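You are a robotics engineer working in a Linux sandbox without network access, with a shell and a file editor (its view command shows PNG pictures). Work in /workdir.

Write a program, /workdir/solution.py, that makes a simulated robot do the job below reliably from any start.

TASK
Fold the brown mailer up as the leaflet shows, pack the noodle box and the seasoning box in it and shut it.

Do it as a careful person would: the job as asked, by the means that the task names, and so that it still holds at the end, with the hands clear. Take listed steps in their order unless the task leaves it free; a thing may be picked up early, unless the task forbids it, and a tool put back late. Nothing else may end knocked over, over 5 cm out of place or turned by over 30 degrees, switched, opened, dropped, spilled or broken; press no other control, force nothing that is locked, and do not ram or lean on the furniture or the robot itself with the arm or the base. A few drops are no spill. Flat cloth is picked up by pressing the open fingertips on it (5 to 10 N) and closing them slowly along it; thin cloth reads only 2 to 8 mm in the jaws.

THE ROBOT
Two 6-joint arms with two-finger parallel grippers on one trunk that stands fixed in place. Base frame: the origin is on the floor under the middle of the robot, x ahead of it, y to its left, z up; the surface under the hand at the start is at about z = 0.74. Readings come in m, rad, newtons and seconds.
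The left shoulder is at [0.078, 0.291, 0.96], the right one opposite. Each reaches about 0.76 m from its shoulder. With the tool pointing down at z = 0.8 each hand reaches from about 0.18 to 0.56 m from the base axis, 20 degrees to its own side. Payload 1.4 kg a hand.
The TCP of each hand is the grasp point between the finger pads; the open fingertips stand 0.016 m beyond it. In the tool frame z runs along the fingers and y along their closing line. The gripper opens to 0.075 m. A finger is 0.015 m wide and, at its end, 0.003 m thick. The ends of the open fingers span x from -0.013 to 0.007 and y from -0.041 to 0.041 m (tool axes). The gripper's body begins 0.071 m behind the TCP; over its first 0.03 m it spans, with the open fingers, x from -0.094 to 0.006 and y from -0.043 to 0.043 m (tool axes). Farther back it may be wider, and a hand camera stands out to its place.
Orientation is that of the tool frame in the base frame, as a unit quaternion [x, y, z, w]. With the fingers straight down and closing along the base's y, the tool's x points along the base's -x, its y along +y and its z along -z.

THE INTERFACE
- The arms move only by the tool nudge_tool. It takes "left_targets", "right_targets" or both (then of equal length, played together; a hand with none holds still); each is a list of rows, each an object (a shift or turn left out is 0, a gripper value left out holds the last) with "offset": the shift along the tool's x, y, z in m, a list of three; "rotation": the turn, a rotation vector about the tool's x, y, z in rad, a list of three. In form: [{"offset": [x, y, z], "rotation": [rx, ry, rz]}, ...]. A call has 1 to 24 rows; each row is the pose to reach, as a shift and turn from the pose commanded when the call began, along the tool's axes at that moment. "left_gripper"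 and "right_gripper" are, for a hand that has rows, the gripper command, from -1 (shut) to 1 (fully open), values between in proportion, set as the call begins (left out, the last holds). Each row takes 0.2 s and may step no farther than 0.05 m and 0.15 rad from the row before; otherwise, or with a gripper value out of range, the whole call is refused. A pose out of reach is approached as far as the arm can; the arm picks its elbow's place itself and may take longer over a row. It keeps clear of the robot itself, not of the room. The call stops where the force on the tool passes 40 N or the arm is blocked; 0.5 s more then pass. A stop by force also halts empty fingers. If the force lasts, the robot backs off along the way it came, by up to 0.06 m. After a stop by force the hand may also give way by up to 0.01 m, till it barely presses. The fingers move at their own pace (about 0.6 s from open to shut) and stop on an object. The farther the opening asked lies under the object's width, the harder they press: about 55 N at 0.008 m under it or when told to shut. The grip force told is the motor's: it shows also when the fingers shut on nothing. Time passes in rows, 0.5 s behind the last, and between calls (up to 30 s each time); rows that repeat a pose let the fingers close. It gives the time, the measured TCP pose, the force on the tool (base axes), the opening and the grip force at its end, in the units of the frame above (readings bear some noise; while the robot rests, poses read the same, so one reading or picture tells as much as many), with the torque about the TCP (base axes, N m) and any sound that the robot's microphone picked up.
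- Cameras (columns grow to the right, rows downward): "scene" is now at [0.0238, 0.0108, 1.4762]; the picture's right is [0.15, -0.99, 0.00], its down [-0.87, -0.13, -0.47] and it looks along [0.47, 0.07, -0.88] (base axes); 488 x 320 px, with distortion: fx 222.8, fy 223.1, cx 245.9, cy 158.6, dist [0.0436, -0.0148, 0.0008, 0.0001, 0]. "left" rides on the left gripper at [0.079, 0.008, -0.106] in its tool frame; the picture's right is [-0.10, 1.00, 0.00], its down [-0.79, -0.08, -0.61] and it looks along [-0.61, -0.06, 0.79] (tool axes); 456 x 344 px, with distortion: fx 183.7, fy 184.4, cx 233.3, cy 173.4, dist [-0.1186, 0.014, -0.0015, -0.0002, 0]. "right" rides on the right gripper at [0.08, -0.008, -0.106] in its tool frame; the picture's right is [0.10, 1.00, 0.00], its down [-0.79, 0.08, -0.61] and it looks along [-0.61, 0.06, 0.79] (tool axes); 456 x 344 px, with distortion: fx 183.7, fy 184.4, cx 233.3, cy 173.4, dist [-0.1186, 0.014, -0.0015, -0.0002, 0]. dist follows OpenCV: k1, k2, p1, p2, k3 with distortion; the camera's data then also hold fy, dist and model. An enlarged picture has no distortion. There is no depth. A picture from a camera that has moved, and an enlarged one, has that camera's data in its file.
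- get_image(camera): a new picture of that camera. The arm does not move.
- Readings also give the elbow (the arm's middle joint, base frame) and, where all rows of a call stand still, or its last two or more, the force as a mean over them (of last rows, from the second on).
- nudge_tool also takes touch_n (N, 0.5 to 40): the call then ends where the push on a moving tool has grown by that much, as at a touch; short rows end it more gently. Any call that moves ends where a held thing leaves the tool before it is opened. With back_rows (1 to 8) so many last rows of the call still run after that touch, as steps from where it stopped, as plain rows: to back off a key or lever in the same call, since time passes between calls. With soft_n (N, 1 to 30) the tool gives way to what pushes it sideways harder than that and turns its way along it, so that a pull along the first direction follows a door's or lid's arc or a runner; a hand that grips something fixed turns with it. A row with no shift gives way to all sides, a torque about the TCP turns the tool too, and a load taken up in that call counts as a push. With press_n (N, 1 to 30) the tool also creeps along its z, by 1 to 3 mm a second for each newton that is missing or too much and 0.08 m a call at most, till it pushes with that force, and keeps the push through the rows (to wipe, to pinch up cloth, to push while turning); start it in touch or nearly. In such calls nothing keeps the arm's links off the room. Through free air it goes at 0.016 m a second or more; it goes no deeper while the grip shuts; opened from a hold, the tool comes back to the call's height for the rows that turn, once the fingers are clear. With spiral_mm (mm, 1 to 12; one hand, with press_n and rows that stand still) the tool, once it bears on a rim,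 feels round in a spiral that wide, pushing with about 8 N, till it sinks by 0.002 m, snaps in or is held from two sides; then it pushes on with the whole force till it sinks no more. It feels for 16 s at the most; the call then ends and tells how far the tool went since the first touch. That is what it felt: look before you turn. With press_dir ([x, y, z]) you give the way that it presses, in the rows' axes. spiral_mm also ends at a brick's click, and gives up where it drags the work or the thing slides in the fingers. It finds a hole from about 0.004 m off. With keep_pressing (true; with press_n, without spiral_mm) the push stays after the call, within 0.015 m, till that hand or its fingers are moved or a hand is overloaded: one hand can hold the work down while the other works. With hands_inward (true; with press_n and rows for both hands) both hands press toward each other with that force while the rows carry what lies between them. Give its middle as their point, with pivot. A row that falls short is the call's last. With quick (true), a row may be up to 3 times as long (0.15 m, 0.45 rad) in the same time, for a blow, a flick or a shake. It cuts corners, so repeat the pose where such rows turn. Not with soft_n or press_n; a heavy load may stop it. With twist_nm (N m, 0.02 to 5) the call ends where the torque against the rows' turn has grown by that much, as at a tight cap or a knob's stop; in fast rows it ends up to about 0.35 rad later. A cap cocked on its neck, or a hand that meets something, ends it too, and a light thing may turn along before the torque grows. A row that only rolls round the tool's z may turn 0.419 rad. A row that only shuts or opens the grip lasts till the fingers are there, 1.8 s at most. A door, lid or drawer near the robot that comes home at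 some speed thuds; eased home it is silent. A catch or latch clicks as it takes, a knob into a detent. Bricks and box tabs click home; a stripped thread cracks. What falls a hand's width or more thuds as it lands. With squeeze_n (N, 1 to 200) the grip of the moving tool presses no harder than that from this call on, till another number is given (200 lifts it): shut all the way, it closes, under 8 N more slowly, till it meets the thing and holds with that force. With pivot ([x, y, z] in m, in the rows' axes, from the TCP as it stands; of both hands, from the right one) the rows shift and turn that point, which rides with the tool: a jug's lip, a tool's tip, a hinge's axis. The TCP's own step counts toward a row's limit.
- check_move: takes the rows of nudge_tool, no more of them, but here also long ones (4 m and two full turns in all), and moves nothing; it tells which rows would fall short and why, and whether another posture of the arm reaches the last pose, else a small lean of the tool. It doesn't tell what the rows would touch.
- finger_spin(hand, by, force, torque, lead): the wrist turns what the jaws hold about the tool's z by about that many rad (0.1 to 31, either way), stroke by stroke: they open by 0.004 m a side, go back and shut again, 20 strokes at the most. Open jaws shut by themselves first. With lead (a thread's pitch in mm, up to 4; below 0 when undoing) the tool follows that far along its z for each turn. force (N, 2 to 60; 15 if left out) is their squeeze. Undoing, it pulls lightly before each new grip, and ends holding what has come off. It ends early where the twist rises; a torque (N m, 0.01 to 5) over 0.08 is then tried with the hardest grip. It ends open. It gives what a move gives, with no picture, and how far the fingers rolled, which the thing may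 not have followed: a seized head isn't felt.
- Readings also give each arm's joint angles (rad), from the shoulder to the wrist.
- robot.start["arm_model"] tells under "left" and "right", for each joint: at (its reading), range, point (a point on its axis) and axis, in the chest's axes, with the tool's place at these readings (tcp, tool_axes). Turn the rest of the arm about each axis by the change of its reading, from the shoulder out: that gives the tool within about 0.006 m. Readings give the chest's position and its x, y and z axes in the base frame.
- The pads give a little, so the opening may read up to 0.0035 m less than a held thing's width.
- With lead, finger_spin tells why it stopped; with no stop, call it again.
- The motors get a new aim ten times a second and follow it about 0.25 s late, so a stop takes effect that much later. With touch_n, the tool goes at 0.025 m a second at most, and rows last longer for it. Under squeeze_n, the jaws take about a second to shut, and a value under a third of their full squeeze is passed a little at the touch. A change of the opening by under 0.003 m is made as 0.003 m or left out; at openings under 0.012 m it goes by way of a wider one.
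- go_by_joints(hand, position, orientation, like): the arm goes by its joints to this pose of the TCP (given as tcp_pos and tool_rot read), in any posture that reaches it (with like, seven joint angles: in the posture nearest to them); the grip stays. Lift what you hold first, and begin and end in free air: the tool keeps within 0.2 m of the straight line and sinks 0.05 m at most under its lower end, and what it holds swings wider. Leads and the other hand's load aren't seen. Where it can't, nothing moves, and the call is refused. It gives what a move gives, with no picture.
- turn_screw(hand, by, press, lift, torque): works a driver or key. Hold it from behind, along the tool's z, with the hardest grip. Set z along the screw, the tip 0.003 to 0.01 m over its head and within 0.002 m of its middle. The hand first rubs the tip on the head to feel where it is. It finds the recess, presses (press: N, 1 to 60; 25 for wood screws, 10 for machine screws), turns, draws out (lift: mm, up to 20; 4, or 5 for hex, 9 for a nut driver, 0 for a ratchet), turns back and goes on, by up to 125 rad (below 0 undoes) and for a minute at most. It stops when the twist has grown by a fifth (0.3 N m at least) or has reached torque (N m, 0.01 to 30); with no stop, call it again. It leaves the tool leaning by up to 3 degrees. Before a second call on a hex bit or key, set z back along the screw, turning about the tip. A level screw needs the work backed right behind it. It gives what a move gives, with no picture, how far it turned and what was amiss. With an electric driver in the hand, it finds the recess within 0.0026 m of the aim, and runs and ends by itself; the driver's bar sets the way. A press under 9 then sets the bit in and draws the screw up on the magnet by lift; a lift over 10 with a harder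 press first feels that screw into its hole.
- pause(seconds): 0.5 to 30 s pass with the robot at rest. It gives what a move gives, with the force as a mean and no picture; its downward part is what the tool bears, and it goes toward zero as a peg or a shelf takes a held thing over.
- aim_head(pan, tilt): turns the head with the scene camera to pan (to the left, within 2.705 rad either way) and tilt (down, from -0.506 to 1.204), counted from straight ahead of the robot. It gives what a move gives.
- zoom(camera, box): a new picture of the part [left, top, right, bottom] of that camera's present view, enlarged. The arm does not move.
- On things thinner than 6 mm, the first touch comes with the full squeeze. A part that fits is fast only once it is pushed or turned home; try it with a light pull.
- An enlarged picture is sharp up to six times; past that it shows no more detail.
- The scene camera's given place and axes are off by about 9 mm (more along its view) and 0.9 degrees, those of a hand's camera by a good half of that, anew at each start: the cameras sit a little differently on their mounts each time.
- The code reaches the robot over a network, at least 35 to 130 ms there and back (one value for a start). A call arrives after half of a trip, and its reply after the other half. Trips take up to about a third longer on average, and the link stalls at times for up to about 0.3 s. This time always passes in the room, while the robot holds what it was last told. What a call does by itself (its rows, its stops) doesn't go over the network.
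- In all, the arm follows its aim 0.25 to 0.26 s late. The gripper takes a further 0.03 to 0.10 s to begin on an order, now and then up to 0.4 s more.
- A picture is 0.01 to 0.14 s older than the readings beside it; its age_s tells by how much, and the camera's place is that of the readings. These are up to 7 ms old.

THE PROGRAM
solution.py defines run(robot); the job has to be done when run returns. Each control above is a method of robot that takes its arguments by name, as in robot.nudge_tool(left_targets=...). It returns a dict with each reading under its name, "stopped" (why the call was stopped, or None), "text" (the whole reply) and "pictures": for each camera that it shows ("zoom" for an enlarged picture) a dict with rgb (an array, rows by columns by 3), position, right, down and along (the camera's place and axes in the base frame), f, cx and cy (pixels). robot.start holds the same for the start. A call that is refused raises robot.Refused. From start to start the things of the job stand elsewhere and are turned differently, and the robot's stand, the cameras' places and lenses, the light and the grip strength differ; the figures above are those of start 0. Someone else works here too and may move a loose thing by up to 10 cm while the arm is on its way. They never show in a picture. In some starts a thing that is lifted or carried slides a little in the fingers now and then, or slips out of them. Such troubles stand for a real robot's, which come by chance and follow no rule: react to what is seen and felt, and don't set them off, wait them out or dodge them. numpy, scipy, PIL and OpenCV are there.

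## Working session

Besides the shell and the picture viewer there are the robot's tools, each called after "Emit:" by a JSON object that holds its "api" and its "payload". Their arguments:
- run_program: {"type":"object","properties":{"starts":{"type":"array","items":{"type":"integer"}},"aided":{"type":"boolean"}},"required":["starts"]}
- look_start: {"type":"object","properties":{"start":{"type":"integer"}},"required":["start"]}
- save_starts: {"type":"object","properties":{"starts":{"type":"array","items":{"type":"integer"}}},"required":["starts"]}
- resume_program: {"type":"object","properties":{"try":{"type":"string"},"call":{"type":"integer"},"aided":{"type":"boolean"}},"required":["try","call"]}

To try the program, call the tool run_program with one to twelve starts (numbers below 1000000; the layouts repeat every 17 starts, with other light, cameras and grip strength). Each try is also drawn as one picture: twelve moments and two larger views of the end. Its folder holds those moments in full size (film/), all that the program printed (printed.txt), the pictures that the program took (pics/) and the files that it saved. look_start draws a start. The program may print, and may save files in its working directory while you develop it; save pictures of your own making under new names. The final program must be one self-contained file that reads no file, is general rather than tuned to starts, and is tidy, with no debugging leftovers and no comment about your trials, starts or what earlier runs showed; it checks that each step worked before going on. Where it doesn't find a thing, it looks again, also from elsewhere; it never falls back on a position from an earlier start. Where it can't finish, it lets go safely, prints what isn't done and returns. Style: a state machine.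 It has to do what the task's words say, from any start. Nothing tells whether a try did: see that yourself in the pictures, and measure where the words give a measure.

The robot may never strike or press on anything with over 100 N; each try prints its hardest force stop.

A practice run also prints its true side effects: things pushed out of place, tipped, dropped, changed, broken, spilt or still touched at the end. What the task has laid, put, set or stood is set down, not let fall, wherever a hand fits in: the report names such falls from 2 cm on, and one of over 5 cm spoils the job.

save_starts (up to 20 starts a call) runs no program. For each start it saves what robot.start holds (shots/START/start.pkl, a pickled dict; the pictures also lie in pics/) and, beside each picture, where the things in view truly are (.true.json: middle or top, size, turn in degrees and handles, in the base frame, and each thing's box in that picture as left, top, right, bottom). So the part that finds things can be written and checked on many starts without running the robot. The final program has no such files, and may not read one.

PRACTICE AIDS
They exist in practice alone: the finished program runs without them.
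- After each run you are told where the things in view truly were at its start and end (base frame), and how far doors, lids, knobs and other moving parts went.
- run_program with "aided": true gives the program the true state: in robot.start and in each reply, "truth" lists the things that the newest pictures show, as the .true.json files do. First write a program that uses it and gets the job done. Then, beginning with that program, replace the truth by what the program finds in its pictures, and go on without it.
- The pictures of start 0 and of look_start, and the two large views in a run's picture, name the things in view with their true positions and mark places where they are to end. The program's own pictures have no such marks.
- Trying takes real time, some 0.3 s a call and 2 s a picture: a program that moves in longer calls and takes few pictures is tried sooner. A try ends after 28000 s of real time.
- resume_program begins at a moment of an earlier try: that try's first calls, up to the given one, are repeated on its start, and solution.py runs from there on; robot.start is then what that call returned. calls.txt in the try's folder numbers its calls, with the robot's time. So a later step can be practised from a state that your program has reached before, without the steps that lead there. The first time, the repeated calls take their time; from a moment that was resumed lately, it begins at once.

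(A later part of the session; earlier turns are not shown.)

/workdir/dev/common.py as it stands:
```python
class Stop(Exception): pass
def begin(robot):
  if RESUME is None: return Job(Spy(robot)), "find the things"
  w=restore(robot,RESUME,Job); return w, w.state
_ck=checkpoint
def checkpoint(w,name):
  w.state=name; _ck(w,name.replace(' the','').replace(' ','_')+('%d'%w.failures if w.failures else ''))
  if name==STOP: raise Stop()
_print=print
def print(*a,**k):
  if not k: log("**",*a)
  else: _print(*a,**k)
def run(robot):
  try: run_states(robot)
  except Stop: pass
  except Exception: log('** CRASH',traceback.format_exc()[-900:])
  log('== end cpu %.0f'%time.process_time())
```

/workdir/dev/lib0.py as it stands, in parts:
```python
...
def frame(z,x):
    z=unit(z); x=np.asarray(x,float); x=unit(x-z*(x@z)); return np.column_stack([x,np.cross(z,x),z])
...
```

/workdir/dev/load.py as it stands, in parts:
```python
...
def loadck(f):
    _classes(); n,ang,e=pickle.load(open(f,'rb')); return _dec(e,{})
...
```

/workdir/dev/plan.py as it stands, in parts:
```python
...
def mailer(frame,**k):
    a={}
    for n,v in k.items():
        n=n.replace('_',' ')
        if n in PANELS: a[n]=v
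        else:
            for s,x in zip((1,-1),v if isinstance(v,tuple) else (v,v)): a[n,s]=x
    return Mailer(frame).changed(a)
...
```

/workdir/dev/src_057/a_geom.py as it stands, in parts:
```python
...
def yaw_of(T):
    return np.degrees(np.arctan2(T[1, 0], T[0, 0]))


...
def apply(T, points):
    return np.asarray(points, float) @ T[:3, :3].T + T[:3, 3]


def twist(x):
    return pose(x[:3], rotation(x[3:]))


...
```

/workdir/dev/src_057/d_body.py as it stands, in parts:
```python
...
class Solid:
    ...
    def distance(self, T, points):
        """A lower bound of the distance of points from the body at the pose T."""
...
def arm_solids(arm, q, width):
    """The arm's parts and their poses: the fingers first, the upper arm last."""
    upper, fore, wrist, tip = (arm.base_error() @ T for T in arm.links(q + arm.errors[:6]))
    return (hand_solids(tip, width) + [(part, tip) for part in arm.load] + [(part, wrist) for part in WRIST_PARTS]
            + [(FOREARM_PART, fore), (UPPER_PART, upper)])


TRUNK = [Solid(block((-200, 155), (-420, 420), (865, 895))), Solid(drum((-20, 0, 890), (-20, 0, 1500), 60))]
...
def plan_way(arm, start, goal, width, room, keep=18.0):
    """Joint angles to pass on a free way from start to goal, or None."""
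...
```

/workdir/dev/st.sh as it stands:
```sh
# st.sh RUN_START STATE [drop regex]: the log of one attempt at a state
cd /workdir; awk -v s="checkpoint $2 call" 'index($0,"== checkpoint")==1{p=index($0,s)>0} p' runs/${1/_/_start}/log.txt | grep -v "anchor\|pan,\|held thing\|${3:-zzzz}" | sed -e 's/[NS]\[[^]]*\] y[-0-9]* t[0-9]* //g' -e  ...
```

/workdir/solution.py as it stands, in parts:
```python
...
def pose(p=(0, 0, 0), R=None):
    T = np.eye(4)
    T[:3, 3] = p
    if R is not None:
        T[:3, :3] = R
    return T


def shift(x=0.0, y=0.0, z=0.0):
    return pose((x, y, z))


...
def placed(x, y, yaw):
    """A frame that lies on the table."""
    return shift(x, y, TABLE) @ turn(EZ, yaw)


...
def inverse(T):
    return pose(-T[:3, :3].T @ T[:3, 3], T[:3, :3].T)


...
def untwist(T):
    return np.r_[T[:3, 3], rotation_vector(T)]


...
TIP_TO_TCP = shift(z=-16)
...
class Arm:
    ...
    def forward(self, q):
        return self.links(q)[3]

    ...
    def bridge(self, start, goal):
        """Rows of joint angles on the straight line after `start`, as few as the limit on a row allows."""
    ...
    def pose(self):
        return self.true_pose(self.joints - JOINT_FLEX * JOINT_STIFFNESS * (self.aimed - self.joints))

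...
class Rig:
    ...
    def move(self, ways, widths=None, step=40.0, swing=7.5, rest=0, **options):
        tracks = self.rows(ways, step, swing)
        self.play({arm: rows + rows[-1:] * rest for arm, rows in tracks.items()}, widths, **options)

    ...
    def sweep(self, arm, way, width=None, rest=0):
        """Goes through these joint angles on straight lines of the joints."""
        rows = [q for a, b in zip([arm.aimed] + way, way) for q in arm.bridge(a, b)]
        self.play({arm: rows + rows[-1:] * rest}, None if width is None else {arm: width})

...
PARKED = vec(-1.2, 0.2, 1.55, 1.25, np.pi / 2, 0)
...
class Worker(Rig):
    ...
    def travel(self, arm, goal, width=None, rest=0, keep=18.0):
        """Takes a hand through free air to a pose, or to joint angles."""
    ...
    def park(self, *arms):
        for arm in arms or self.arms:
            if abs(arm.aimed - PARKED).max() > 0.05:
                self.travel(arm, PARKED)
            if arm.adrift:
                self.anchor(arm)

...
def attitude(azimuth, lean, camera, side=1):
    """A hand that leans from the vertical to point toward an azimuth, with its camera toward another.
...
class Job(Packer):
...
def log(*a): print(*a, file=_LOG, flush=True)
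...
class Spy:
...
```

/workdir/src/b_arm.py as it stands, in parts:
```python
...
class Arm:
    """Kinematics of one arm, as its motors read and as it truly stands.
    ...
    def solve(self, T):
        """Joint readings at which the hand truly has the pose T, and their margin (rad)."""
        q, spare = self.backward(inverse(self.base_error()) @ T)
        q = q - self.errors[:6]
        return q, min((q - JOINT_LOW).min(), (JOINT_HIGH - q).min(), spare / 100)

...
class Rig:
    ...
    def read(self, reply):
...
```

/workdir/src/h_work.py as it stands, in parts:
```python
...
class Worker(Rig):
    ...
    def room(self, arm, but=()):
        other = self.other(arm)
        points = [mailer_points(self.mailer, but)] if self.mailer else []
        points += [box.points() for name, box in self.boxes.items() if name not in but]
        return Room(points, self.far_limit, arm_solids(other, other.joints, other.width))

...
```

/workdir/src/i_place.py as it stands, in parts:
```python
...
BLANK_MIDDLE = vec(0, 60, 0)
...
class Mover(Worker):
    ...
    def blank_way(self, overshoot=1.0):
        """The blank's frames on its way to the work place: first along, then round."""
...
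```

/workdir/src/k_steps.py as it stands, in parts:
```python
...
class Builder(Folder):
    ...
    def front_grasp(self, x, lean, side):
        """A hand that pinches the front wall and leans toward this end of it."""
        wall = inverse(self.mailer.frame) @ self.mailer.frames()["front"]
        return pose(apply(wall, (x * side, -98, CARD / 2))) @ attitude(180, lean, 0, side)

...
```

```bash
cat /tmp/bash_jobs.1000/2bf32c35451d/stdout | cut -c1-220; cat /workdir/dev/build.py
```

```text
515 wrong before 378 after 392 time 993.6713144779205
102 554 0.70>0.81 242>251 n359 WORSE {'F': (118, 89)} fixed []
102 605 0.81>0.79 192>226 n221 WORSE {'T': (45, 23)} fixed []
102 637 0.82>0.77 206>214 n246 WORSE {'T': (45, 23), 'Lw': (12, 1)} fixed []
102 652 0.78>0.76 196>216 n241 WORSE {'T': (45, 23)} fixed []
102 659 0.68>0.71 234>264 n331 WORSE {'T': (46, 22)} fixed []
102 660 0.68>0.70 228>256 n330 WORSE {'T': (46, 22)} fixed []
102 682 0.68>0.70 240>250 n305 WORSE {'Lw': (86, 94)} fixed []
102 716 0.76>0.81 243>278 n320 WORSE {'Lid': (22, 54), 'T': (42, 53), 'Rw': (118, 93)} fixed []
102 720 0.84>0.85 308>320 n323 WORSE {'Rw': (116, 93)} fixed []
102 725 0.73>0.87 228>313 n327 WORSE {'Lid': (31, 54), 'T': (2, 53), 'Rw': (107, 93), 'Lw': (84, 94)} fixed []
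102 729 0.71>0.73 212>266 n302 WORSE {'Lid': (42, 54), 'T': (0, 53)} fixed []
102 769 0.79>0.82 254>300 n326 WORSE {'T': (13, 52), 'Lw': (112, 94)} fixed ['Rw']
102 774 0.82>0.86 276>316 n288 WORSE {'Lw': (109, 94)} fixed []
102 778 0.83>0.83 264>308 n322 WORSE {'T': (13, 52)} fixed ['Rw', 'Lw']
102 783 0.81>0.84 244>278 n298 WORSE {'T': (25, 52)} fixed ['Rw']
102 823 0.80>0.81 254>296 n321 WORSE {'T': (5, 54)} fixed []
102 827 0.85>0.88 294>322 n299 WORSE {'Rw': (84, 92), 'Lw': (108, 94)} fixed []
106 207 0.81>0.94 66>111 n89 WORSE {'Lid': (11, 0), 'Lw': (23, 0)} fixed []
106 209 0.80>0.92 85>126 n112 WORSE {'F': (27, 18), 'B': (81, 89), 'Lid': (12, 0), 'Rw': (18, 0)} fixed []
106 230 0.79>0.74 190>221 n236 WORSE {'F': (96, 87)} fixed []
106 231 0.78>0.72 188>213 n234 WORSE {'F': (96, 87)} fixed []
106 250 0.27>0.81 -16>156 n160 WORSE {'B': (94, 80), 'T': (37, 22)} fixed []
106 264 0.26>0.41 -12>35 n104 WORSE {'T': (42, 22), 'Lw': (-42, 0)} fixed []
106 277 0.11>0.16 -44>-31 n128 WORSE {'Lw': (20, 0)} fixed []
106 306 0.58>0.71 52>122 n142 WORSE {'T': (45, 21)} fixed ['B']
106 319 0.24>0.48 -18>52 n122 WORSE {'T': (40, 21)} fixed ['Rw']
106 354 0.26>0.76 -17>118 n163 WORSE {'T': (38, 21)} fixed []
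106 369 0.12>0.39 -36>34 n115 WORSE {'T': (42, 21)} fixed []
106 382 0.11>0.14 -51>-34 n150 WORSE {'B': (43, 76)} fixed []
108 494 0.70>0.82 236>250 n359 WORSE {'F': (114, 89)} fixed []
108 537 0.78>0.78 187>230 n225 WORSE {'T': (44, 23)} fixed []
108 568 0.78>0.76 188>220 n230 WORSE {'Lid': (-4, 4), 'T': (45, 22)} fixed []
108 575 0.67>0.69 231>259 n337 WORSE {'T': (45, 22)} fixed []
108 576 0.68>0.69 236>260 n337 WORSE {'T': (45, 22)} fixed []
108 637 0.72>0.75 228>266 n316 WORSE {'Rw': (69, 93)} fixed []
118 209 0.75>0.78 70>75 n104 WORSE {'Lfe': (19, 0)} fixed []
118 239 0.52>0.64 92>169 n283 WORSE {'Rbe': (22, -17)} fixed ['Rfe', 'Lfe']
118 247 0.64>0.78 178>256 n310 WORSE {'Rbe': (-34, -17)} fixed ['Rfe', 'Lfe']
118 251 0.65>0.61 160>196 n273 WORSE {'T': (58, 25)} fixed []
118 289 0.73>0.77 288>394 n360 WORSE {'T': (47, 25), 'Lw': (19, 0)} fixed ['Lfe']
118 291 0.78>0.82 234>323 n277 WORSE {'T': (47, 25), 'Rw': (15, 2), 'Lw': (20, 0)} fixed ['Lfe']
118 295 0.72>0.75 186>258 n258 WORSE {'T': (48, 25)} fixed ['Lfe']
118 310 0.68>0.74 83>207 n165 WORSE {'F': (120, 91), 'Rbe': (113, 94)} fixed ['B']
118 316 0.76>0.80 154>280 n215 WORSE {'F': (57, 88), 'T': (16, 25), 'Rbe': (112, 94)} fixed ['B']
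118 319 0.72>0.77 133>310 n273 WORSE {'T': (16, 25)} fixed ['B']
118 320 0.72>0.80 132>330 n273 WORSE {'F': (79, 88), 'T': (16, 25)} fixed ['B']
118 321 0.72>0.81 132>322 n275 WORSE {'T': (16, 25), 'Rfe': (88, 97), 'Rbe': (76, 94)} fixed ['B']
118 322 0.73>0.81 132>312 n271 WORSE {'T': (16, 25), 'Rfe': (83, 97)} fixed ['B']
118 323 0.71>0.77 140>319 n276 WORSE {'T': (16, 25)} fixed ['F', 'B']
118 325 0.70>0.77 128>310 n267 WORSE {'T': (16, 25)} fixed ['B']
109 515 0.75>0.86 266>272 n358 WORSE {'F': (115, 90)} fixed []
109 561 0.78>0.78 190>206 n235 WORSE {'T': (46, 23), 'Lw': (41, 1)} fixed []
109 590 0.81>0.79 195>222 n227 WORSE {'Lid': (-4, 4), 'T': (46, 22)} fixed []
109 596 0.69>0.71 240>249 n338 WORSE {'T': (45, 22)} fixed []
109 658 0.70>0.76 219>269 n317 WORSE {'Rw': (70, 94)} fixed []
111 295 0.85>0.86 255>260 n261 WORSE {'Lid': (-8, 0)} fixed []
111 401 0.56>0.92 210>372 n364 WORSE {'Ro': (50, 60), 'Ri': (-8, 4)} fixed ['B', 'Lbe']
111 404 0.72>0.92 208>275 n250 WORSE {'Rw': (-8, 1)} fixed ['B']
111 441 0.76>0.79 364>396 n411 WORSE {'Rt': (48, 36)} fixed ['Ri']
111 468 0.84>0.91 392>425 n367 WORSE {'Ri': (29, 50)} fixed ['Lbe']
112 201 0.84>0.89 246>260 n303 WORSE {'Rbe': (21, -18)} fixed []
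115 432 0.85>0.85 229>243 n253 WORSE {'Rbe': (101, 90)} fixed ['Rt', 'Ri']
115 581 0.80>0.79 194>226 n224 WORSE {'T': (44, 24)} fixed []
115 610 0.81>0.80 191>230 n227 WORSE {'T': (45, 24)} fixed []
115 616 0.69>0.70 242>264 n332 WORSE {'T': (45, 24)} fixed []
115 617 0.71>0.72 243>268 n333 WORSE {'T': (45, 24)} fixed []
115 673 0.70>0.75 222>263 n350 WORSE {'T': (-2, 52)} fixed []
115 677 0.81>0.82 310>316 n344 WORSE {'Lw': (110, 92)} fixed []
115 678 0.73>0.78 242>300 n310 WORSE {'Rw': (109, 93)} fixed []
115 682 0.75>0.78 242>298 n347 WORSE {'T': (12, 52)} fixed ['Lw']
115 686 0.77>0.75 228>244 n310 WORSE {'T': (19, 52)} fixed ['Rw']
115 726 0.72>0.75 226>276 n338 WORSE {'Lid': (42, 54), 'T': (2, 52)} fixed []
115 730 0.83>0.83 296>322 n321 WORSE {'Lw': (106, 92)} fixed []
115 731 0.75>0.79 266>292 n326 WORSE {'Lw': (111, 92)} fixed []
115 735 0.75>0.77 233>280 n342 WORSE {'Lid': (38, 54), 'T': (16, 52), 'Rw': (83, 92)} fixed []
115 740 0.72>0.71 206>232 n311 WORSE {'T': (18, 52)} fixed ['Lw']
[6, 6, 9, 12, 14, 16, 17, 20, 20, 22, 32, 34, 35, 37, 37, 38, 38, 38, 39, 40, 40, 40, 43, 44, 54, 60, 60, 60, 68, 77, 78, 80, 80, 86, 88, 88, 90, 90, 90, 92, 92, 92, 94, 94, 99, 100, 100, 102, 121, 124, 133, 156, 158, 16
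# build.py final | dev [max failures] [stop state] [checkpoint.pkl ...]
import sys,glob,base64,zlib,pickle,re
s=''.join(open(f).read() for f in sorted(glob.glob('/workdir/src/*.py')))
if sys.argv[1]=='final':
    s=re.sub(r'(?m)^ *(say|log|seen_log|keep_look|checkpoint)\(.*\n','',s)
    s=re.sub(r'\n{4,}','\n\n\n',s); s=re.sub(r'(?<!\n)\n\n(# -----)',r'\n\n\n\1',s)
else:
    s+=open('/workdir/dev/hooks.py').read()
    a=sys.argv[2:]; cks=[x for x in a if x.endswith('.pkl')]; a=[x for x in a if x not in cks]
    if cks:
        b=open(cks[0],'rb').read(); s+='RESUME = %r\n'%base64.b64encode(zlib.compress(b)).decode(); print('resume at call',pickle.loads(b)[0])
    s+='MOST_FAILURES = %s\nSTOP = %r\n'%(a[0] if a else 2, a[1].replace('_',' ') if len(a)>1 else None)
    s=s.replace('    job, name = Job(robot), "find the things"\n','    job, name = begin(robot)\n').replace('def run(robot):','def run_states(robot):')
    s+=open('/workdir/dev/common.py').read()
compile(s,'solution.py','exec'); open('/workdir/solution.py','w').write(s)
```

```bash
cd /workdir && cp -r src dev/src_059 && cat dev/common.py && cat > dev/exp.sh <<'E'
# exp.sh FILE : solution.py = sources + hooks + FILE (which defines run)
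cd /workdir; python3 dev/build.py dev 1 ${@:2} && cat $1 >> solution.py
E
cat > /tmp/e1.py <<'E'

def run(robot):
    w = Job(Spy(robot)); a = w.left
    w.move({arm: [shift(z=max(1, 930 - arm.pose[2, 3])) @ arm.pose] for arm in w.arms}); w.park()
    def check(rows):
        origin = inverse(a.forward(a.aimed) @ TIP_TO_TCP)
        steps = [untwist(origin @ a.forward(q) @ TIP_TO_TCP) for q in rows]
        r = robot.check_move(left_targets=[{"offset": (x[:3] / 1000).tolist(), "rotation": x[3:].tolist()} for x in steps])
        return r['text'][:300].replace('\n', ' | ')
    for x, y in ((385, 1), (378, -7), (395, 5)):
        T = placed(x, y, -90) @ pose((-26, -60, 40)) @ attitude(180, 47, 0, -1) @ shift(z=-55)
        w.travel(a, shift(z=30) @ T); w.move({a: [T]}, {a: 26}, rest=1)
        rows = a.bridge(a.aimed, PARKED)
        log(x, y, np.degrees(a.aimed), len(rows), check(rows[:24]))
        try: w.sweep(a, [PARKED])
        except Trouble as t: log(t, np.degrees(a.joints), a.pose[:3, 3]); w.park()
E
bash dev/exp.sh /tmp/e1.py
```

```text
class Stop(Exception): pass
def begin(robot):
  if RESUME is None: return Job(Spy(robot)), "find the things"
  w=restore(robot,RESUME,Job); return w, w.state
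_ck=checkpoint
def checkpoint(w,name):
  w.state=name; _ck(w,name.replace(' the','').replace(' ','_')+('%d'%w.failures if w.failures else ''))
  if name==STOP: raise Stop()
_print=print
def print(*a,**k):
  if not k: log("**",*a)
  else: _print(*a,**k)
def run(robot):
  try: run_states(robot)
  except Stop: pass
  except Exception: log('** CRASH',traceback.format_exc()[-900:])
  log('== end cpu %.0f'%time.process_time())
```

Emit:
{"api": "run_program", "payload": {"starts": [102], "aided": true}}

```text
start 102: the program ran to its end; ended at 40 s after 17 calls; force stops 0; side effects: none; picture: runs/060_start102/film.png
truly, at the start (base frame, m): brown mailer middle [0.408, -0.043, 0.741], turned -27.0 degrees; noodle box middle [0.5, 0.472, 0.751], turned 47.0 degrees; brown mailer inside top [0.41, -0.039, 0.743], turned -27.0 degrees; seasoning box middle [0.326, -0.277, 0.749], turned 115.0 degrees; brown mailer left lid wing middle [0.393, 0.168, 0.741], turned to 0.0 degrees (shut 90.0, open 0.0); brown mailer right front ear middle [0.475, -0.178, 0.741], turned to -0.0 degrees (shut 90.0, open 0.0); brown mailer front wall middle [0.367, -0.123, 0.741], turned to 0.0 degrees (shut 90.0, open 0.0)
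truly, at the end (base frame, m): brown mailer middle [0.408, -0.043, 0.741], turned -27.0 degrees; noodle box middle [0.5, 0.472, 0.751], turned 47.0 degrees; brown mailer inside top [0.41, -0.039, 0.743], turned -27.0 degrees; seasoning box middle [0.326, -0.277, 0.749], turned 115.0 degrees
truly, parts that move: brown mailer left lid wing turns from 90 (shut) to 0 (open) degrees: 0 at the start, 0 to 0 on the way, 0 at the end; brown mailer right front ear turns from 90 (shut) to 0 (open) degrees: -0 at the start, -0 to -0 on the way, -0 at the end; brown mailer front wall turns from 90 (shut) to 0 (open) degrees: 0 at the start, 0 to 0 on the way, 0 at the end; brown mailer left back ear turns from 90 (shut) to 0 (open) degrees: 0 at the start, 0 to 0 on the way, 0 at the end; brown mailer left outer wall turns from 90 (shut) to 0 (open) degrees: -0 at the start, -0 to -0 on the way, -0 at the end; brown mailer left wall top turns from 90 (shut) to 0 (open) degrees: -0 at the start, -0 to -0 on the way, -0 at the end; brown mailer left inner wall turns from 90 (shut) to 0 (open) degrees: -0 at the start, -0 to -0 on the way, -0 at the end; brown mailer back wall turns from 90 (shut) to 0 (open) degrees: -0 at the start, -0 to -0 on the way, -0 at the end
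```

```bash
cd /workdir && cut -c1-400 runs/060_start102/log.txt; grep -n "anchor\|!!" runs/059_start102/log.txt | head -30 | cut -c1-200
```

```text
anchor left [ 0.2 -0.2  0.2 -0.3 -0.4  1.4]
       left [ 0.1 -0.3  0.2 -0.3 -0.2  0.6] head pan, tilt: [0.29, 1.079]
anchor right [-0.   0.2 -0.4 -0.4 -0.5  1.3]
       right [-0.   0.1 -0.3 -0.4 -0.5  0.8] head pan, tilt: [0.29, 1.079]
385 1 [ 26.   13.7 134.2   6.9  48.9 -54.4] 21 every row is in reach
378 -7 [ 28.   13.  135.4   4.9  49.8 -52. ] 21 every row is in reach
395 5 [ 24.5  15.1 132.    8.9  48.3 -56.2] 21 every row is in reach
2:anchor left [ 0.3 -0.5  0.3 -0.3 -0.3  1.4]
4:anchor right [-0.1  0.2 -0.5 -0.2 -0.5  1.3]
94:   !! #280 left hand out of reach, approached as far as the arm can: row 14 (row 14: the arm would meet the robot's body; short by 0.012 m and 0.157 rad)
97:anchor left [ 0.6  1.  -1.6  0.3  0.1  1.2]
106:   !! #299 left hand out of reach, approached as far as the arm can: row 13 (row 13: the arm would meet the robot's body; short by 0.003 m and 0.035 rad)
109:anchor left [ 0.9  0.9 -0.7 -0.8 -0.1  1.2]
149:   !! #390 stopped in row 2 (right hand): the held thing left the tool; the commanded pose is now the measured one
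151:   !! #392 stopped in row 3 (right hand): the held thing left the tool; the commanded pose is now the measured one
162:anchor right [ 0.1  0.3 -1.8  2.1 -0.6 -0.5]
166:   !! #411 heard: click, click
170:   !! #419 left hand out of reach, approached as far as the arm can: row 13 (row 13: the arm would meet the robot's body; short by 0.006 m and 0.087 rad)
173:anchor left [ 0.5  1.4 -1.3  0.  -0.3  1.1]
183:   !! #444 left hand out of reach, approached as far as the arm can: row 13 (row 13: the arm would meet the robot's body; short by 0.007 m and 0.087 rad)
186:anchor left [-0.3  0.1  0.6 -0.3 -0.1  0.6]
214:   !! #498 stopped in row 3 (left hand): the held thing left the tool; the commanded pose is now the measured one
216:   !! #500 stopped in row 2 (left hand): the held thing left the tool; the commanded pose is now the measured one
227:   !! #511 heard: click, click
229:anchor left [ 0.3 -0.9 -0.6  1.6 -0.5 -0.1]
236:anchor right [-0.3  0.5  0.8  0.3  0.   0.8]
265:   !! #610 left hand out of reach, approached as far as the arm can: row 13 (row 13: the arm would meet the robot's body; short by 0.009 m and 0.105 rad)
268:anchor left [ 0.4 -0.   1.1 -0.5 -0.1  1. ]
```

```bash
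cd /workdir && cat > /tmp/t3.py <<'E'
exec(open('/workdir/dev/load.py').read())
rng=np.random.default_rng(1)
for run,ck in (('059_start102','fold_right_ears1'),('059_start102','fold_right_side1'),('059_start108','fold_right_side1')):
  w=loadck(f'/workdir/runs/{run}/ck_{ck}.pkl'); a=w.left
  for x in w.arms: x.aimed=x.joints=PARKED
  for k in range(5):
    T=pose(rng.normal(0,3,3))@w.mailer.frame@w.front_grasp(26,47,-1)@twist(np.r_[0,0,0,rng.normal(0,.04,3)])@shift(z=-55)
    q=a.solve(T)[0]; way=plan_way(a,q,PARKED,26,w.room(a))
    rows=[r for s,e in zip([q]+way,way) for r in a.bridge(s,e)]
    print(run,len(way),len(rows))
    if len(way)>1:
      for i,r in enumerate(rows):
        a0=Arm('left'); S0=arm_solids(a0,r,26)
        d=[min(p.distance(np.eye(4),apply(t,s.skin)) for p in TRUNK) for s,t in S0[:-1]]
        own=[S0[-1][0].distance(S0[-1][1],apply(t,s.skin)) for s,t in S0[:9]]
        if i in (11,12,13): print(i+1,np.degrees(r).round(),a0.forward(r)[:3,3].round(),'trunk',np.round(d),'upper',np.round(own))
E
python3 /tmp/t3.py; ls runs/059_start102/ | head -50; sed -n 1,5p runs/059_start102/printed.txt | cut -c1-300
```

```text
059_start102 3 24
12 [-15.   7. 112.  43.  66. -31.] [401. 336. 905.] trunk [ 92.  92.  65.  49.  43.  83.  41. 130.  89.  41.] upper [195. 155. 179. 127. 100.  92.  60. 132.  75.]
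13 [-19.   8. 110.  45.  68. -29.] [394. 367. 910.] trunk [106. 106.  80.  65.  58. 100.  42. 146. 106.  41.] upper [190. 151. 175. 124.  99.  93.  51. 135.  79.]
14 [-24.   8. 108.  47.  70. -26.] [385. 396. 915.] trunk [118. 118.  94.  79.  74. 116.  41. 162. 122.  40.] upper [184. 146. 171. 122.  98.  94.  43. 138.  83.]
059_start102 3 24
12 [-16.   9. 110.  45.  64. -34.] [399. 337. 904.] trunk [ 92.  93.  65.  52.  45.  87.  40. 136.  97.  41.] upper [192. 154. 175. 123.  97.  93.  61. 135.  78.]
13 [-20.   9. 109.  47.  66. -31.] [393. 367. 908.] trunk [106. 106.  80.  67.  61. 104.  42. 151. 113.  41.] upper [187. 149. 171. 121.  96.  94.  51. 138.  82.]
14 [-25.   9. 107.  49.  68. -28.] [384. 396. 913.] trunk [118. 118.  94.  81.  75. 119.  43. 166. 128.  42.] upper [182. 145. 167. 119.  95.  95.  43. 140.  86.]
059_start102 3 24
12 [-16.  10. 110.  45.  64. -33.] [401. 336. 902.] trunk [ 92.  93.  65.  53.  46.  89.  42. 137.  99.  41.] upper [192. 154. 175. 123.  98.  94.  59. 136.  80.]
13 [-20.  10. 108.  47.  66. -30.] [394. 366. 907.] trunk [106. 106.  80.  68.  62. 105.  42. 153. 115.  41.] upper [187. 149. 171. 121.  96.  95.  50. 138.  83.]
14 [-25.  10. 106.  50.  68. -27.] [385. 396. 912.] trunk [119. 119.  94.  82.  76. 120.  43. 167. 130.  40.] upper [182. 145. 167. 119.  96.  95.  42. 141.  87.]
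059_start102 3 24
12 [-14.   8. 110.  45.  66. -33.] [400. 334. 906.] trunk [ 91.  91.  64.  50.  43.  84.  42. 131.  93.  40.] upper [192. 154. 176. 124.  98.  93.  59. 135.  78.]
13 [-19.   9. 109.  47.  68. -30.] [394. 365. 910.] trunk [105. 105.  79.  65.  59. 101.  41. 148. 109.  41.] upper [187. 149. 172. 122.  97.  94.  50. 138.  82.]
14 [-24.   9. 107.  49.  70. -27.] [385. 395. 915.] trunk [118. 118.  93.  80.  74. 117.  42. 163. 125.  41.] upper [182. 145. 168. 120.  96.  95.  41. 140.  86.]
059_start102 3 24
12 [-15.   8. 112.  42.  65. -31.] [401. 331. 903.] trunk [ 89.  89.  62.  47.  41.  82.  41. 129.  88.  40.] upper [195. 156. 179. 127. 100.  92.  61. 132.  75.]
13 [-19.   8. 110.  45.  67. -28.] [396. 362. 908.] trunk [103. 103.  78.  63.  57.  99.  42. 145. 105.  42.] upper [190. 151. 175. 125.  99.  93.  52. 135.  79.]
14 [-24.   8. 108.  47.  69. -26.] [387. 392. 913.] trunk [116. 116.  92.  78.  72. 115.  41. 161. 121.  40.] upper [185. 147. 171. 122.  98.  94.  43. 138.  83.]
059_start102 3 24
12 [-16.  12. 107.  48.  64. -35.] [402. 336. 904.] trunk [ 95.  95.  68.  57.  51.  93.  41. 142. 107.  41.] upper [189. 152. 171. 121.  96.  97.  58. 140.  86.]
13 [-20.  12. 105.  50.  66. -32.] [396. 367. 909.] trunk [108. 109.  83.  72.  65. 109.  43. 157. 122.  41.] upper [184. 148. 168. 119.  95.  97.  49. 143.  89.]
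14 [-25.  12. 104.  52.  68. -29.] [386. 396. 914.] trunk [120. 121.  96.  85.  80. 124.  48. 172. 137.  40.] upper [179. 144. 164. 117.  94.  98.  41. 145.  91.]
059_start102 3 26
12 [ -4.   1. 101.  57.  57. -37.] [393. 247. 992.] trunk [ 48.  53.  42.  40.  43.  63.  42. 115.  89.  41.] upper [169. 138. 150. 104.  83. 100.  44. 149.  96.]
13 [ -9.   2. 100.  58.  59. -34.] [395. 279. 989.] trunk [ 65.  69.  41.  41.  41.  79.  41. 130. 103.  41.] upper [166. 135. 148. 104.  83. 100.  42. 150.  97.]
14 [-13.   3.  99.  59.  62. -31.] [393. 311. 987.] trunk [ 81.  84.  58.  54.  48.  95.  41. 145. 117.  42.] upper [163. 132. 146. 103.  83. 100.  41. 151.  99.]
059_start102 1 20
059_start102 3 23
12 [-17.   7. 111.  44.  67. -28.] [397. 349. 907.] trunk [ 96.  96.  70.  55.  49.  91.  41. 137.  96.  40.] upper [192. 152. 177. 126. 100.  91.  53. 133.  76.]
13 [-22.   8. 109.  46.  69. -26.] [389. 380. 912.] trunk [110. 110.  86.  71.  65. 108.  40. 154. 113.  41.] upper [186. 147. 173. 123.  99.  92.  45. 136.  81.]
14 [-26.   8. 107.  49.  71. -23.] [379. 411. 917.] trunk [123. 123. 100.  86.  81. 123.  41. 169. 129.  40.] upper [181. 143. 168. 121.  98.  94.  43. 140.  85.]
059_start102 3 24
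12 [-16.   8. 113.  41.  63. -31.] [403. 335. 902.] trunk [ 93.  93.  66.  51.  45.  86.  40. 134.  92.  41.] upper [197. 157. 181. 128. 101.  92.  63. 131.  73.]
13 [-21.   8. 111.  44.  65. -28.] [397. 366. 906.] trunk [107. 107.  81.  67.  61. 103.  42. 150. 108.  40.] upper [192. 153. 177. 126. 100.  93.  54. 135.  78.]
14 [-25.   9. 109.  46.  67. -25.] [388. 395. 911.] trunk [119. 119.  95.  81.  76. 119.  41. 165. 123.  41.] upper [187. 148. 173. 124.  99.  94.  45. 138.  82.]
059_start108 3 25
12 [ -8.   3. 110.  46.  66. -31.] [401. 297. 938.] trunk [ 72.  73.  45.  43.  43.  67.  40. 114.  77.  40.] upper [187. 149. 171. 120.  95.  92.  52. 135.  80.]
13 [-13.   3. 108.  48.  68. -29.] [398. 328. 940.] trunk [ 88.  88.  61.  48.  42.  84.  41. 130.  94.  41.] upper [183. 145. 168. 119.  94.  93.  44. 138.  83.]
14 [-18.   4. 107.  50.  70. -27.] [392. 359. 942.] trunk [102. 102.  76.  63.  57. 101.  41. 146. 109.  41.] upper [178. 142. 164. 117.  94.  94.  43. 140.  87.]
059_start108 1 21
059_start108 3 24
12 [-14.   9. 110.  44.  65. -31.] [402. 330. 903.] trunk [ 90.  90.  63.  49.  43.  85.  40. 132.  93.  41.] upper [193. 154. 177. 126. 100.  94.  58. 135.  78.]
13 [-19.   9. 109.  46.  67. -28.] [396. 362. 908.] trunk [104. 104.  78.  65.  59. 102.  42. 148. 110.  40.] upper [188. 150. 173. 123.  98.  94.  49. 138.  82.]
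14 [-23.   9. 107.  49.  69. -26.] [387. 392. 913.] trunk [117. 117.  93.  80.  74. 118.  41. 164. 125.  41.] upper [183. 145. 169. 121.  98.  95.  41. 141.  86.]
059_start108 3 24
12 [-15.   8. 113.  41.  64. -30.] [406. 330. 901.] trunk [ 92.  92.  65.  49.  43.  84.  41. 131.  88.  40.] upper [199. 159. 183. 130. 103.  93.  64. 132.  73.]
13 [-19.   8. 111.  43.  66. -28.] [400. 362. 905.] trunk [106. 106.  80.  65.  59. 101.  40. 147. 105.  41.] upper [194. 154. 179. 128. 102.  94.  55. 135.  78.]
14 [-24.   9. 109.  46.  69. -25.] [391. 392. 911.] trunk [119. 118.  95.  80.  74. 117.  41. 163. 121.  40.] upper [188. 149. 175. 126. 101.  94.  46. 138.  82.]
059_start108 3 30
12 [-12.  -6. 103.  72.  58. -55.] [ 337.  293. 1007.] trunk [ 40.  43. 157.  40.  40.  55.  40. 108. 100.  41.] upper [130. 107. 105.  63.  47.  80.  41. 130.  91.]
13 [-17.  -4. 100.  72.  60. -52.] [ 344.  323. 1008.] trunk [ 59.  65.  40.  40.  43.  76.  46. 129. 119.  41.] upper [130. 108. 107.  66.  50.  85.  42. 135.  97.]
14 [-21.  -1.  96.  73.  62. -49.] [ 347.  353. 1009.] trunk [ 81.  87.  55.  58.  53.  97.  58. 150. 137.  40.] upper [131. 109. 108.  69.  54.  90.  40. 140. 103.]
calls.txt
ck_calibrate_arms.pkl
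ck_calibrate_cameras.pkl
ck_find_things.pkl
ck_fold_back_wall.pkl
ck_fold_front_wall.pkl
ck_fold_left_ears.pkl
ck_fold_left_side.pkl
ck_fold_left_wing.pkl
ck_fold_right_ears.pkl
ck_fold_right_ears1.pkl
ck_fold_right_ears2.pkl
ck_fold_right_side.pkl
ck_fold_right_side1.pkl
ck_fold_right_side2.pkl
ck_fold_right_wing.pkl
ck_fold_right_wing1.pkl
ck_lift_edges.pkl
ck_make_room.pkl
ck_pack_noodle_box.pkl
ck_pack_seasoning_box.pkl
ck_shut_lid.pkl
ck_shut_lid1.pkl
ck_shut_lid2.pkl
ck_slide_blank.pkl
film
film.png
log.txt
looks.pkl
pics
printed.txt
rec.pkl
solution.py
```

```bash
cd /workdir && cat > /tmp/t3.py <<'E'
exec(open('/workdir/dev/load.py').read())
rng=np.random.default_rng(1); P=[]
for run,ck in (('059_start102','fold_right_ears1'),('059_start102','fold_right_side1'),('059_start102','fold_right_wing1'),('059_start108','fold_right_side1')):
  w=loadck(f'/workdir/runs/{run}/ck_{ck}.pkl'); a=w.left
  for x in w.arms: x.aimed=x.joints=PARKED
  for k in range(8):
    T=pose(rng.normal(0,3,3))@w.mailer.frame@w.front_grasp(26,47,-1)@twist(np.r_[0,0,0,rng.normal(0,.03,3)])@shift(z=-55)
    q=a.solve(T)[0]; way=plan_way(a,q,PARKED,26,w.room(a))
    P.append(np.round([q]+way,4).tolist())
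open('/tmp/e1.py','w').write('''
PATHS = %r
def run(robot):
    w = Job(Spy(robot)); a = w.left
    w.move({arm: [shift(z=max(1, 930 - arm.pose[2, 3])) @ arm.pose] for arm in w.arms}); w.park()
    def check(rows):
        origin = inverse(a.forward(a.aimed) @ TIP_TO_TCP)
        steps = [untwist(origin @ a.forward(q) @ TIP_TO_TCP) for q in rows]
        r = robot.check_move(left_targets=[{"offset": (x[:3] / 1000).tolist(), "rotation": x[3:].tolist()} for x in steps])
        return r['text'][:300].replace('\\n', ' | ')
    for i, way in enumerate(PATHS):
        way = [np.array(q) for q in way]
        if i == 0: w.travel(a, way[0], 26)
        else: w.sweep(a, [way[0]])
        rows = [r for s, e in zip(way, way[1:]) for r in a.bridge(s, e)]
        t = check(rows[:24])
        log(i, len(way), len(rows), t)
        if 'every row' not in t:
            for k, q in enumerate(rows[:16]): log('    ', k + 1, np.degrees(q), a.forward(q)[:3, 3])
'''%P)
E
python3 /tmp/t3.py; bash dev/exp.sh /tmp/e1.py
```

```text
(no output)
```

Emit:
{"api": "run_program", "payload": {"starts": [102], "aided": true}}

```text
start 102: the program ran to its end; ended at 41 s after 69 calls; force stops 0; side effects: none; picture: runs/061_start102/film.png
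truly, at the start (base frame, m): brown mailer middle [0.408, -0.043, 0.741], turned -27.0 degrees; noodle box middle [0.5, 0.472, 0.751], turned 47.0 degrees; brown mailer inside top [0.41, -0.039, 0.743], turned -27.0 degrees; seasoning box middle [0.326, -0.277, 0.749], turned 115.0 degrees; brown mailer left lid wing middle [0.393, 0.168, 0.741], turned to 0.0 degrees (shut 90.0, open 0.0); brown mailer right front ear middle [0.475, -0.178, 0.741], turned to -0.0 degrees (shut 90.0, open 0.0); brown mailer front wall middle [0.367, -0.123, 0.741], turned to 0.0 degrees (shut 90.0, open 0.0)
truly, at the end (base frame, m): brown mailer middle [0.408, -0.043, 0.741], turned -27.0 degrees; noodle box middle [0.5, 0.472, 0.751], turned 47.0 degrees; brown mailer inside top [0.41, -0.039, 0.743], turned -27.0 degrees; seasoning box middle [0.326, -0.277, 0.749], turned 115.0 degrees; brown mailer left back ear middle [0.342, 0.092, 0.741], turned to 0.0 degrees (shut 90.0, open 0.0); brown mailer left outer wall middle [0.293, 0.017, 0.741], turned to -0.0 degrees (shut 90.0, open 0.0); brown mailer left wall top middle [0.262, 0.033, 0.741], turned to -0.0 degrees (shut 90.0, open 0.0); brown mailer left inner wall middle [0.231, 0.049, 0.741], turned to -0.0 degrees (shut 90.0, open 0.0); brown mailer left lid wing middle [0.393, 0.168, 0.741], turned to 0.0 degrees (shut 90.0, open 0.0); brown mailer back wall middle [0.45, 0.038, 0.741], turned to -0.0 degrees (shut 90.0, open 0.0); brown mailer left front ear middle [0.26, -0.066, 0.741], turned to -0.0 degrees (shut 90.0, open 0.0); brown mailer lid middle [0.491, 0.117, 0.741], turned to -0.0 degrees (shut 90.0, open 0.0); brown mailer front wall middle [0.367, -0.123, 0.741], turned to 0.0 degrees (shut 90.0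, open 0.0); brown mailer tuck flap middle [0.53, 0.192, 0.741], turned to -0.0 degrees (shut 90.0, open 0.0); brown mailer right back ear middle [0.557, -0.019, 0.741], turned to 0.0 degrees (shut 90.0, open 0.0); brown mailer right outer wall middle [0.524, -0.103, 0.741], turned to -0.0 degrees (shut 90.0, open 0.0)
truly, parts that move: brown mailer left lid wing turns from 90 (shut) to 0 (open) degrees: 0 at the start, 0 to 0 on the way, 0 at the end; brown mailer right front ear turns from 90 (shut) to 0 (open) degrees: -0 at the start, -0 to -0 on the way, -0 at the end; brown mailer front wall turns from 90 (shut) to 0 (open) degrees: 0 at the start, 0 to 0 on the way, 0 at the end; brown mailer left back ear turns from 90 (shut) to 0 (open) degrees: 0 at the start, 0 to 0 on the way, 0 at the end; brown mailer left outer wall turns from 90 (shut) to 0 (open) degrees: -0 at the start, -0 to -0 on the way, -0 at the end; brown mailer left wall top turns from 90 (shut) to 0 (open) degrees: -0 at the start, -0 to -0 on the way, -0 at the end; brown mailer left inner wall turns from 90 (shut) to 0 (open) degrees: -0 at the start, -0 to -0 on the way, -0 at the end; brown mailer back wall turns from 90 (shut) to 0 (open) degrees: -0 at the start, -0 to -0 on the way, -0 at the end
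```

```bash
cd /workdir && grep -v "^     " runs/061_start102/log.txt | cut -c1-300 | tail -34; grep "^     " runs/061_start102/log.txt | sed -n 3,36p
```

```text
anchor left [ 0.2 -0.2  0.2 -0.3 -0.4  1.4]
anchor right [-0.   0.2 -0.4 -0.4 -0.5  1.3]
0 4 24 every row is in reach
1 4 24 every row is in reach
2 4 24 every row is in reach
3 4 24 every row is in reach
4 4 24 every row is in reach
5 4 24 every row is in reach
6 4 25 every row is in reach
7 2 21 every row is in reach
8 5 30 every row is in reach
9 4 24 every row is in reach
10 4 24 every row is in reach
11 2 21 every row is in reach
12 4 23 every row is in reach
13 4 23 every row is in reach
14 5 30 every row is in reach
15 4 23 every row is in reach
16 2 21 every row is in reach
17 4 23 every row is in reach
18 4 24 every row is in reach
19 2 21 every row is in reach
20 4 24 every row is in reach
21 4 24 every row is in reach
22 4 23 every row is in reach
23 2 21 every row is in reach
24 4 24 every row is in reach
25 4 27 every row is in reach
26 4 25 every row is in reach
27 4 24 every row is in reach
28 4 24 every row is in reach
29 4 24 every row is in reach
30 4 24 every row is in reach
31 2 21 every row is in reach
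```

```bash
cd /workdir && for s in 102 108 109 115; do bash dev/st.sh 059_$s shut_lid "look#" | sed -e 's/ [LR]w=[0-9]*//g' -e 's/ [LR][fb]e=[0-9]*//g' | grep -v "flap 7\|flap 3\|flap 4\|flap 5"| head -16; done
```

```text
== checkpoint shut_lid call 659 t 1311 M[381, -2] y-88 
#670 flap 106 lead [-0 1 -1] r [0.1 3.6 157.8] P[-1 1 -3] w0 M[381, -2] y-88 Lid=8 T=109
#681 block l [-40.8 63.4 1.9] P[2 -0 -12] w0 M[376, -2] y-86 Lid=2
#690 down lead [-1 2 1] r [-38.9 38.7 170.7] P[-1 1 -4] w60 M[376, -2] y-86 Lid=6 T=103
#691 tuck (14, 110) w37 lead [-1 2 1] r [-39.6 15.2 159.7] P[-0 -1 -3] w36 M[376, -2] y-86 Lid=14 T=106
#693 tuck (30, 113) w37 lead [5 4 4] r [-39.7 -8.8 141.4] P[0 1 -2] w36 M[378, 0] y-86 Lid=33 T=101
#694 tuck (50, 115) w37 lead [5 4 4] r [-39.8 -28.7 113.9] P[-0 4 -1] w36 M[379, 0] y-87 Lid=51 T=100
#695 tuck (68, 114) w39 lead [5 4 4] r [-39.6 -36.4 83.9] P[-1 5 -2] w39 M[382, 1] y-87 Lid=69 T=94
#697 lid 69 r [-41.1 -43.8 87 ] P[2 -4 2] w44 M[382, 1] y-87 Lid=70 T=69
#699 lid 72 r [-39.5 -50.7 86.8] P[2 -5 4] w55 M[380, 0] y-86 Lid=71 T=63
#702 lid 80 r [-38.4 -57.1 73 ] P[-1 -0 -4] w54 M[379, 0] y-86 Lid=80 T=63
#705 lid 89 r [-41.9 -53.7 61.3] P[-4 3 -12] w54 M[382, 3] y-87 Lid=87 T=46
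#707 pressed r [-42 -50.6 60.3] P[-4 2 -18] w54 M[383, 3] y-87 Lid=87 T=37
#711 let go l [-65.1 84.8 42.4] P[-2 -1 2] w0 M[382, 4] y-87 Lid=54 T=53
** Trouble in 'shut the lid': the lid does not stay shut
== checkpoint shut_lid call 575 t 1142 M[376, -7] y-92 
#587 flap 106 lead [2 5 -0] r [-1 4.5 159.4] P[-1 2 -5] w0 M[376, -7] y-92 Lid=6 T=110
#598 block l [-41.9 62.9 1.4] P[2 -0 -10] w0 M[370, -7] y-89 t0
#607 down lead [1 1 4] r [-39 40.2 169.6] P[1 0 -0] w60 M[370, -7] y-89 Lid=6 T=106
#609 tuck (14, 110) w37 lead [-1 2 3] r [-39.1 14.8 159.7] P[-0 -1 -2] w36 M[370, -7] y-89 Lid=14 T=106
#612 tuck (30, 113) w37 lead [6 5 5] r [-38.8 -7.9 142.2] P[-1 2 -4] w36 M[371, -5] y-90 Lid=32 T=102
#613 tuck (50, 115) w37 lead [6 5 5] r [-39.3 -26.7 113.6] P[-1 3 -1] w36 M[373, -5] y-90 Lid=51 T=104
#616 tuck (68, 114) w39 lead [1 3 1] r [-42.2 -33.3 85 ] P[1 -1 2] w40 M[375, -4] y-91 Lid=68 T=104
#619 lid 69 r [-38.5 -45.8 86.4] P[0 -3 -1] w43 M[372, -4] y-90 Lid=71 T=102
#622 lid 72 r [-37.8 -53.7 86 ] P[-1 -2 -2] w54 M[372, -4] y-90 Lid=72 T=102
#625 lid 80 r [-41.1 -55.3 74.3] P[-0 -1 -1] w54 M[372, -4] y-90 Lid=81 T=98
#626 lid 89 r [-41.1 -57.4 61.7] P[-2 2 -4] w54 M[372, -4] y-90 Lid=88 T=92
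#628 pressed r [-40 -57.6 56.5] P[1 -1 -3] w54 M[372, -4] y-90 Lid=91 T=88
#632 let go l [-66.7 85.3 41 ] P[-3 -2 2] w0 M[372, -5] y-90 Lid=91 T=88
** The mailer is folded, packed and shut.
== end cpu 84
== checkpoint shut_lid call 596 t 1203 M[383, -5] y-92 
#608 flap 106 lead [0 2 -1] r [0.1 2.2 157.4] P[-1 3 -3] w0 M[383, -5] y-92 Lid=7 T=110
#619 block l [-40.1 63.7 3.2] P[1 -0 -12] w0 M[377, -5] y-89 t0
#628 down lead [-0 3 2] r [-37.4 39.6 172.4] P[-2 1 -5] w60 M[377, -5] y-89 Lid=4 T=102
#630 tuck (14, 110) w37 lead [0 5 4] r [-39.2 14.5 159.1] P[-0 -2 -1] w37 M[375, -4] y-89 Lid=13 T=108
#632 tuck (30, 113) w37 lead [3 6 6] r [-39.5 -8.4 141.8] P[-1 1 -2] w37 M[376, -3] y-89 Lid=30 T=108
#635 tuck (50, 115) w37 lead [2 6 1] r [-40.4 -25.7 113.1] P[-1 -0 1] w37 M[381, -1] y-90 Lid=51 T=106
#638 tuck (68, 114) w40 lead [-6 2 -5] r [-44.3 -33.3 83.4] P[1 -4 0] w40 M[384, 0] y-90 Lid=69 T=102
#641 lid 69 r [-39.5 -48.2 85.7] P[0 -1 -0] w43 M[381, -1] y-89 Lid=76 T=100
#643 lid 72 r [-38.9 -53.8 85.1] P[2 -3 5] w54 M[381, -1] y-89 Lid=76 T=100
#645 lid 80 r [-39.1 -55.4 75.1] P[-2 1 -4] w54 M[381, -1] y-89 Lid=79 T=99
#647 lid 89 r [-39.1 -55.9 59.7] P[-2 2 -5] w54 M[381, -1] y-89 Lid=89 T=91
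#649 pressed r [-39.3 -54.4 55.4] P[1 -1 -3] w54 M[381, -1] y-89 Lid=92 T=88
#653 let go l [-65.4 86.5 43.4] P[-1 -0 1] w0 M[381, -1] y-89 Lid=92 T=88
** The mailer is folded, packed and shut.
== end cpu 86
== checkpoint shut_lid call 616 t 1199 M[380, -9] y-91 
#627 flap 106 lead [1 3 0] r [-0.9 3.6 158.4] P[-1 2 -3] w0 M[380, -9] y-91 Lid=5 T=110
#638 block l [-41.6 64.7 1.2] P[1 -0 -9] w0 M[375, -9] y-89 t0
#647 down lead [-1 3 3] r [-38.7 38.2 171.3] P[-1 1 -4] w60 M[375, -9] y-89 Lid=6 T=102
#648 tuck (14, 110) w37 lead [-1 3 3] r [-38.4 14.5 160.5] P[-1 -1 -3] w37 M[375, -9] y-89 Lid=14 T=104
#650 tuck (30, 113) w37 lead [4 5 5] r [-39.2 -8.2 142.8] P[-1 1 -3] w36 M[376, -7] y-89 Lid=32 T=101
#652 tuck (50, 115) w37 lead [4 5 2] r [-40.1 -27.9 112.5] P[-1 3 -3] w37 M[379, -6] y-90 Lid=52 T=100
#653 tuck (68, 114) w39 lead [4 5 2] r [-40.9 -36 84 ] P[-0 3 -0] w40 M[381, -6] y-91 Lid=68 T=95
#655 lid 69 r [-40.7 -44.9 87.4] P[1 -2 -1] w43 M[382, -6] y-91 Lid=70 T=65
#657 lid 72 r [-39.7 -52.2 86 ] P[1 -4 2] w54 M[381, -6] y-90 Lid=72 T=64
#660 lid 80 r [-39.1 -54.8 73.5] P[-0 -1 -1] w54 M[381, -6] y-90 Lid=80 T=64
#662 lid 89 r [-38.9 -55.4 61.2] P[-4 3 -10] w54 M[382, -6] y-90 Lid=87 T=48
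#664 pressed r [-40.6 -53.5 60.2] P[-3 2 -15] w54 M[382, -5] y-90 Lid=87 T=36
#668 let go l [-65.9 84.5 40.9] P[-3 -1 2] w0 M[382, -5] y-90 Lid=54 T=52
** Trouble in 'shut the lid': the lid does not stay shut
```

```bash
cd /workdir && grep -v anchor runs/059_start110/log.txt | sed -n '/checkpoint slide_blank call/,$p' | cut -c1-170 | head -20; cat > /tmp/t4.py <<'E'
exec(open('/workdir/dev/load.py').read())
w=loadck('/workdir/runs/059_start110/ck_slide_blank1.pkl')
print(w.mailer.frame[:2,3],yaw_of(w.mailer.frame),w.near_edge,w.far_limit)
way=w.blank_way(1.25); print([(T[:2,3].round().tolist(),round(yaw_of(T))) for T in way])
print(apply(way[-1], BLANK_MIDDLE) - apply(way[0], BLANK_MIDDLE))
E
python3 /tmp/t4.py
```

```text
== checkpoint slide_blank call 78 t 123 M[464, -25, 741] y179.0 t0 
   look#79 0.93 n262 off[-6. -2.] 0.0 
** Trouble in 'slide the blank': no hand can slide the blank
   look#80 0.93 n262 off[-6. -2.] -0.0 
   look#81 0.93 n262 off[-6. -2.] 0.0 
== checkpoint slide_blank1 call 81 t 123 M[464, -25, 741] y179.0 t0 
   look#82 0.93 n263 off[-6. -2.] -0.0 
** Trouble in 'slide the blank': no hand can slide the blank
   look#83 0.93 n263 off[-6. -2.] 0.0 
   look#84 0.92 n261 off[-6. -2.] -0.0 
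== checkpoint slide_blank2 call 84 t 123 M[464, -25, 741] y179.0 t0 
   look#85 0.93 n263 off[-6. -2.] -0.0 
** Trouble in 'slide the blank': no hand can slide the blank
   look#86 0.93 n262 off[-6. -2.] -0.0 
   look#87 0.93 n263 off[-6. -2.] -0.0 
** Not done: slide the blank, calibrate the arms, lift the edges, fold the back wall, fold the front wall, fold the right ears, fold the left ears, fold the right side, f
== end cpu 9
[458.33 -26.98] 179.00250242323486 280.0 805.0
[([458.0, -27.0], 179), ([446.0, -21.0], 179), ([434.0, -16.0], 179), ([422.0, -10.0], 180), ([410.0, -4.0], 180), ([398.0, 1.0], -180), ([385.0, 7.0], -180)]
[-71.6   33.72   0.  ]
```

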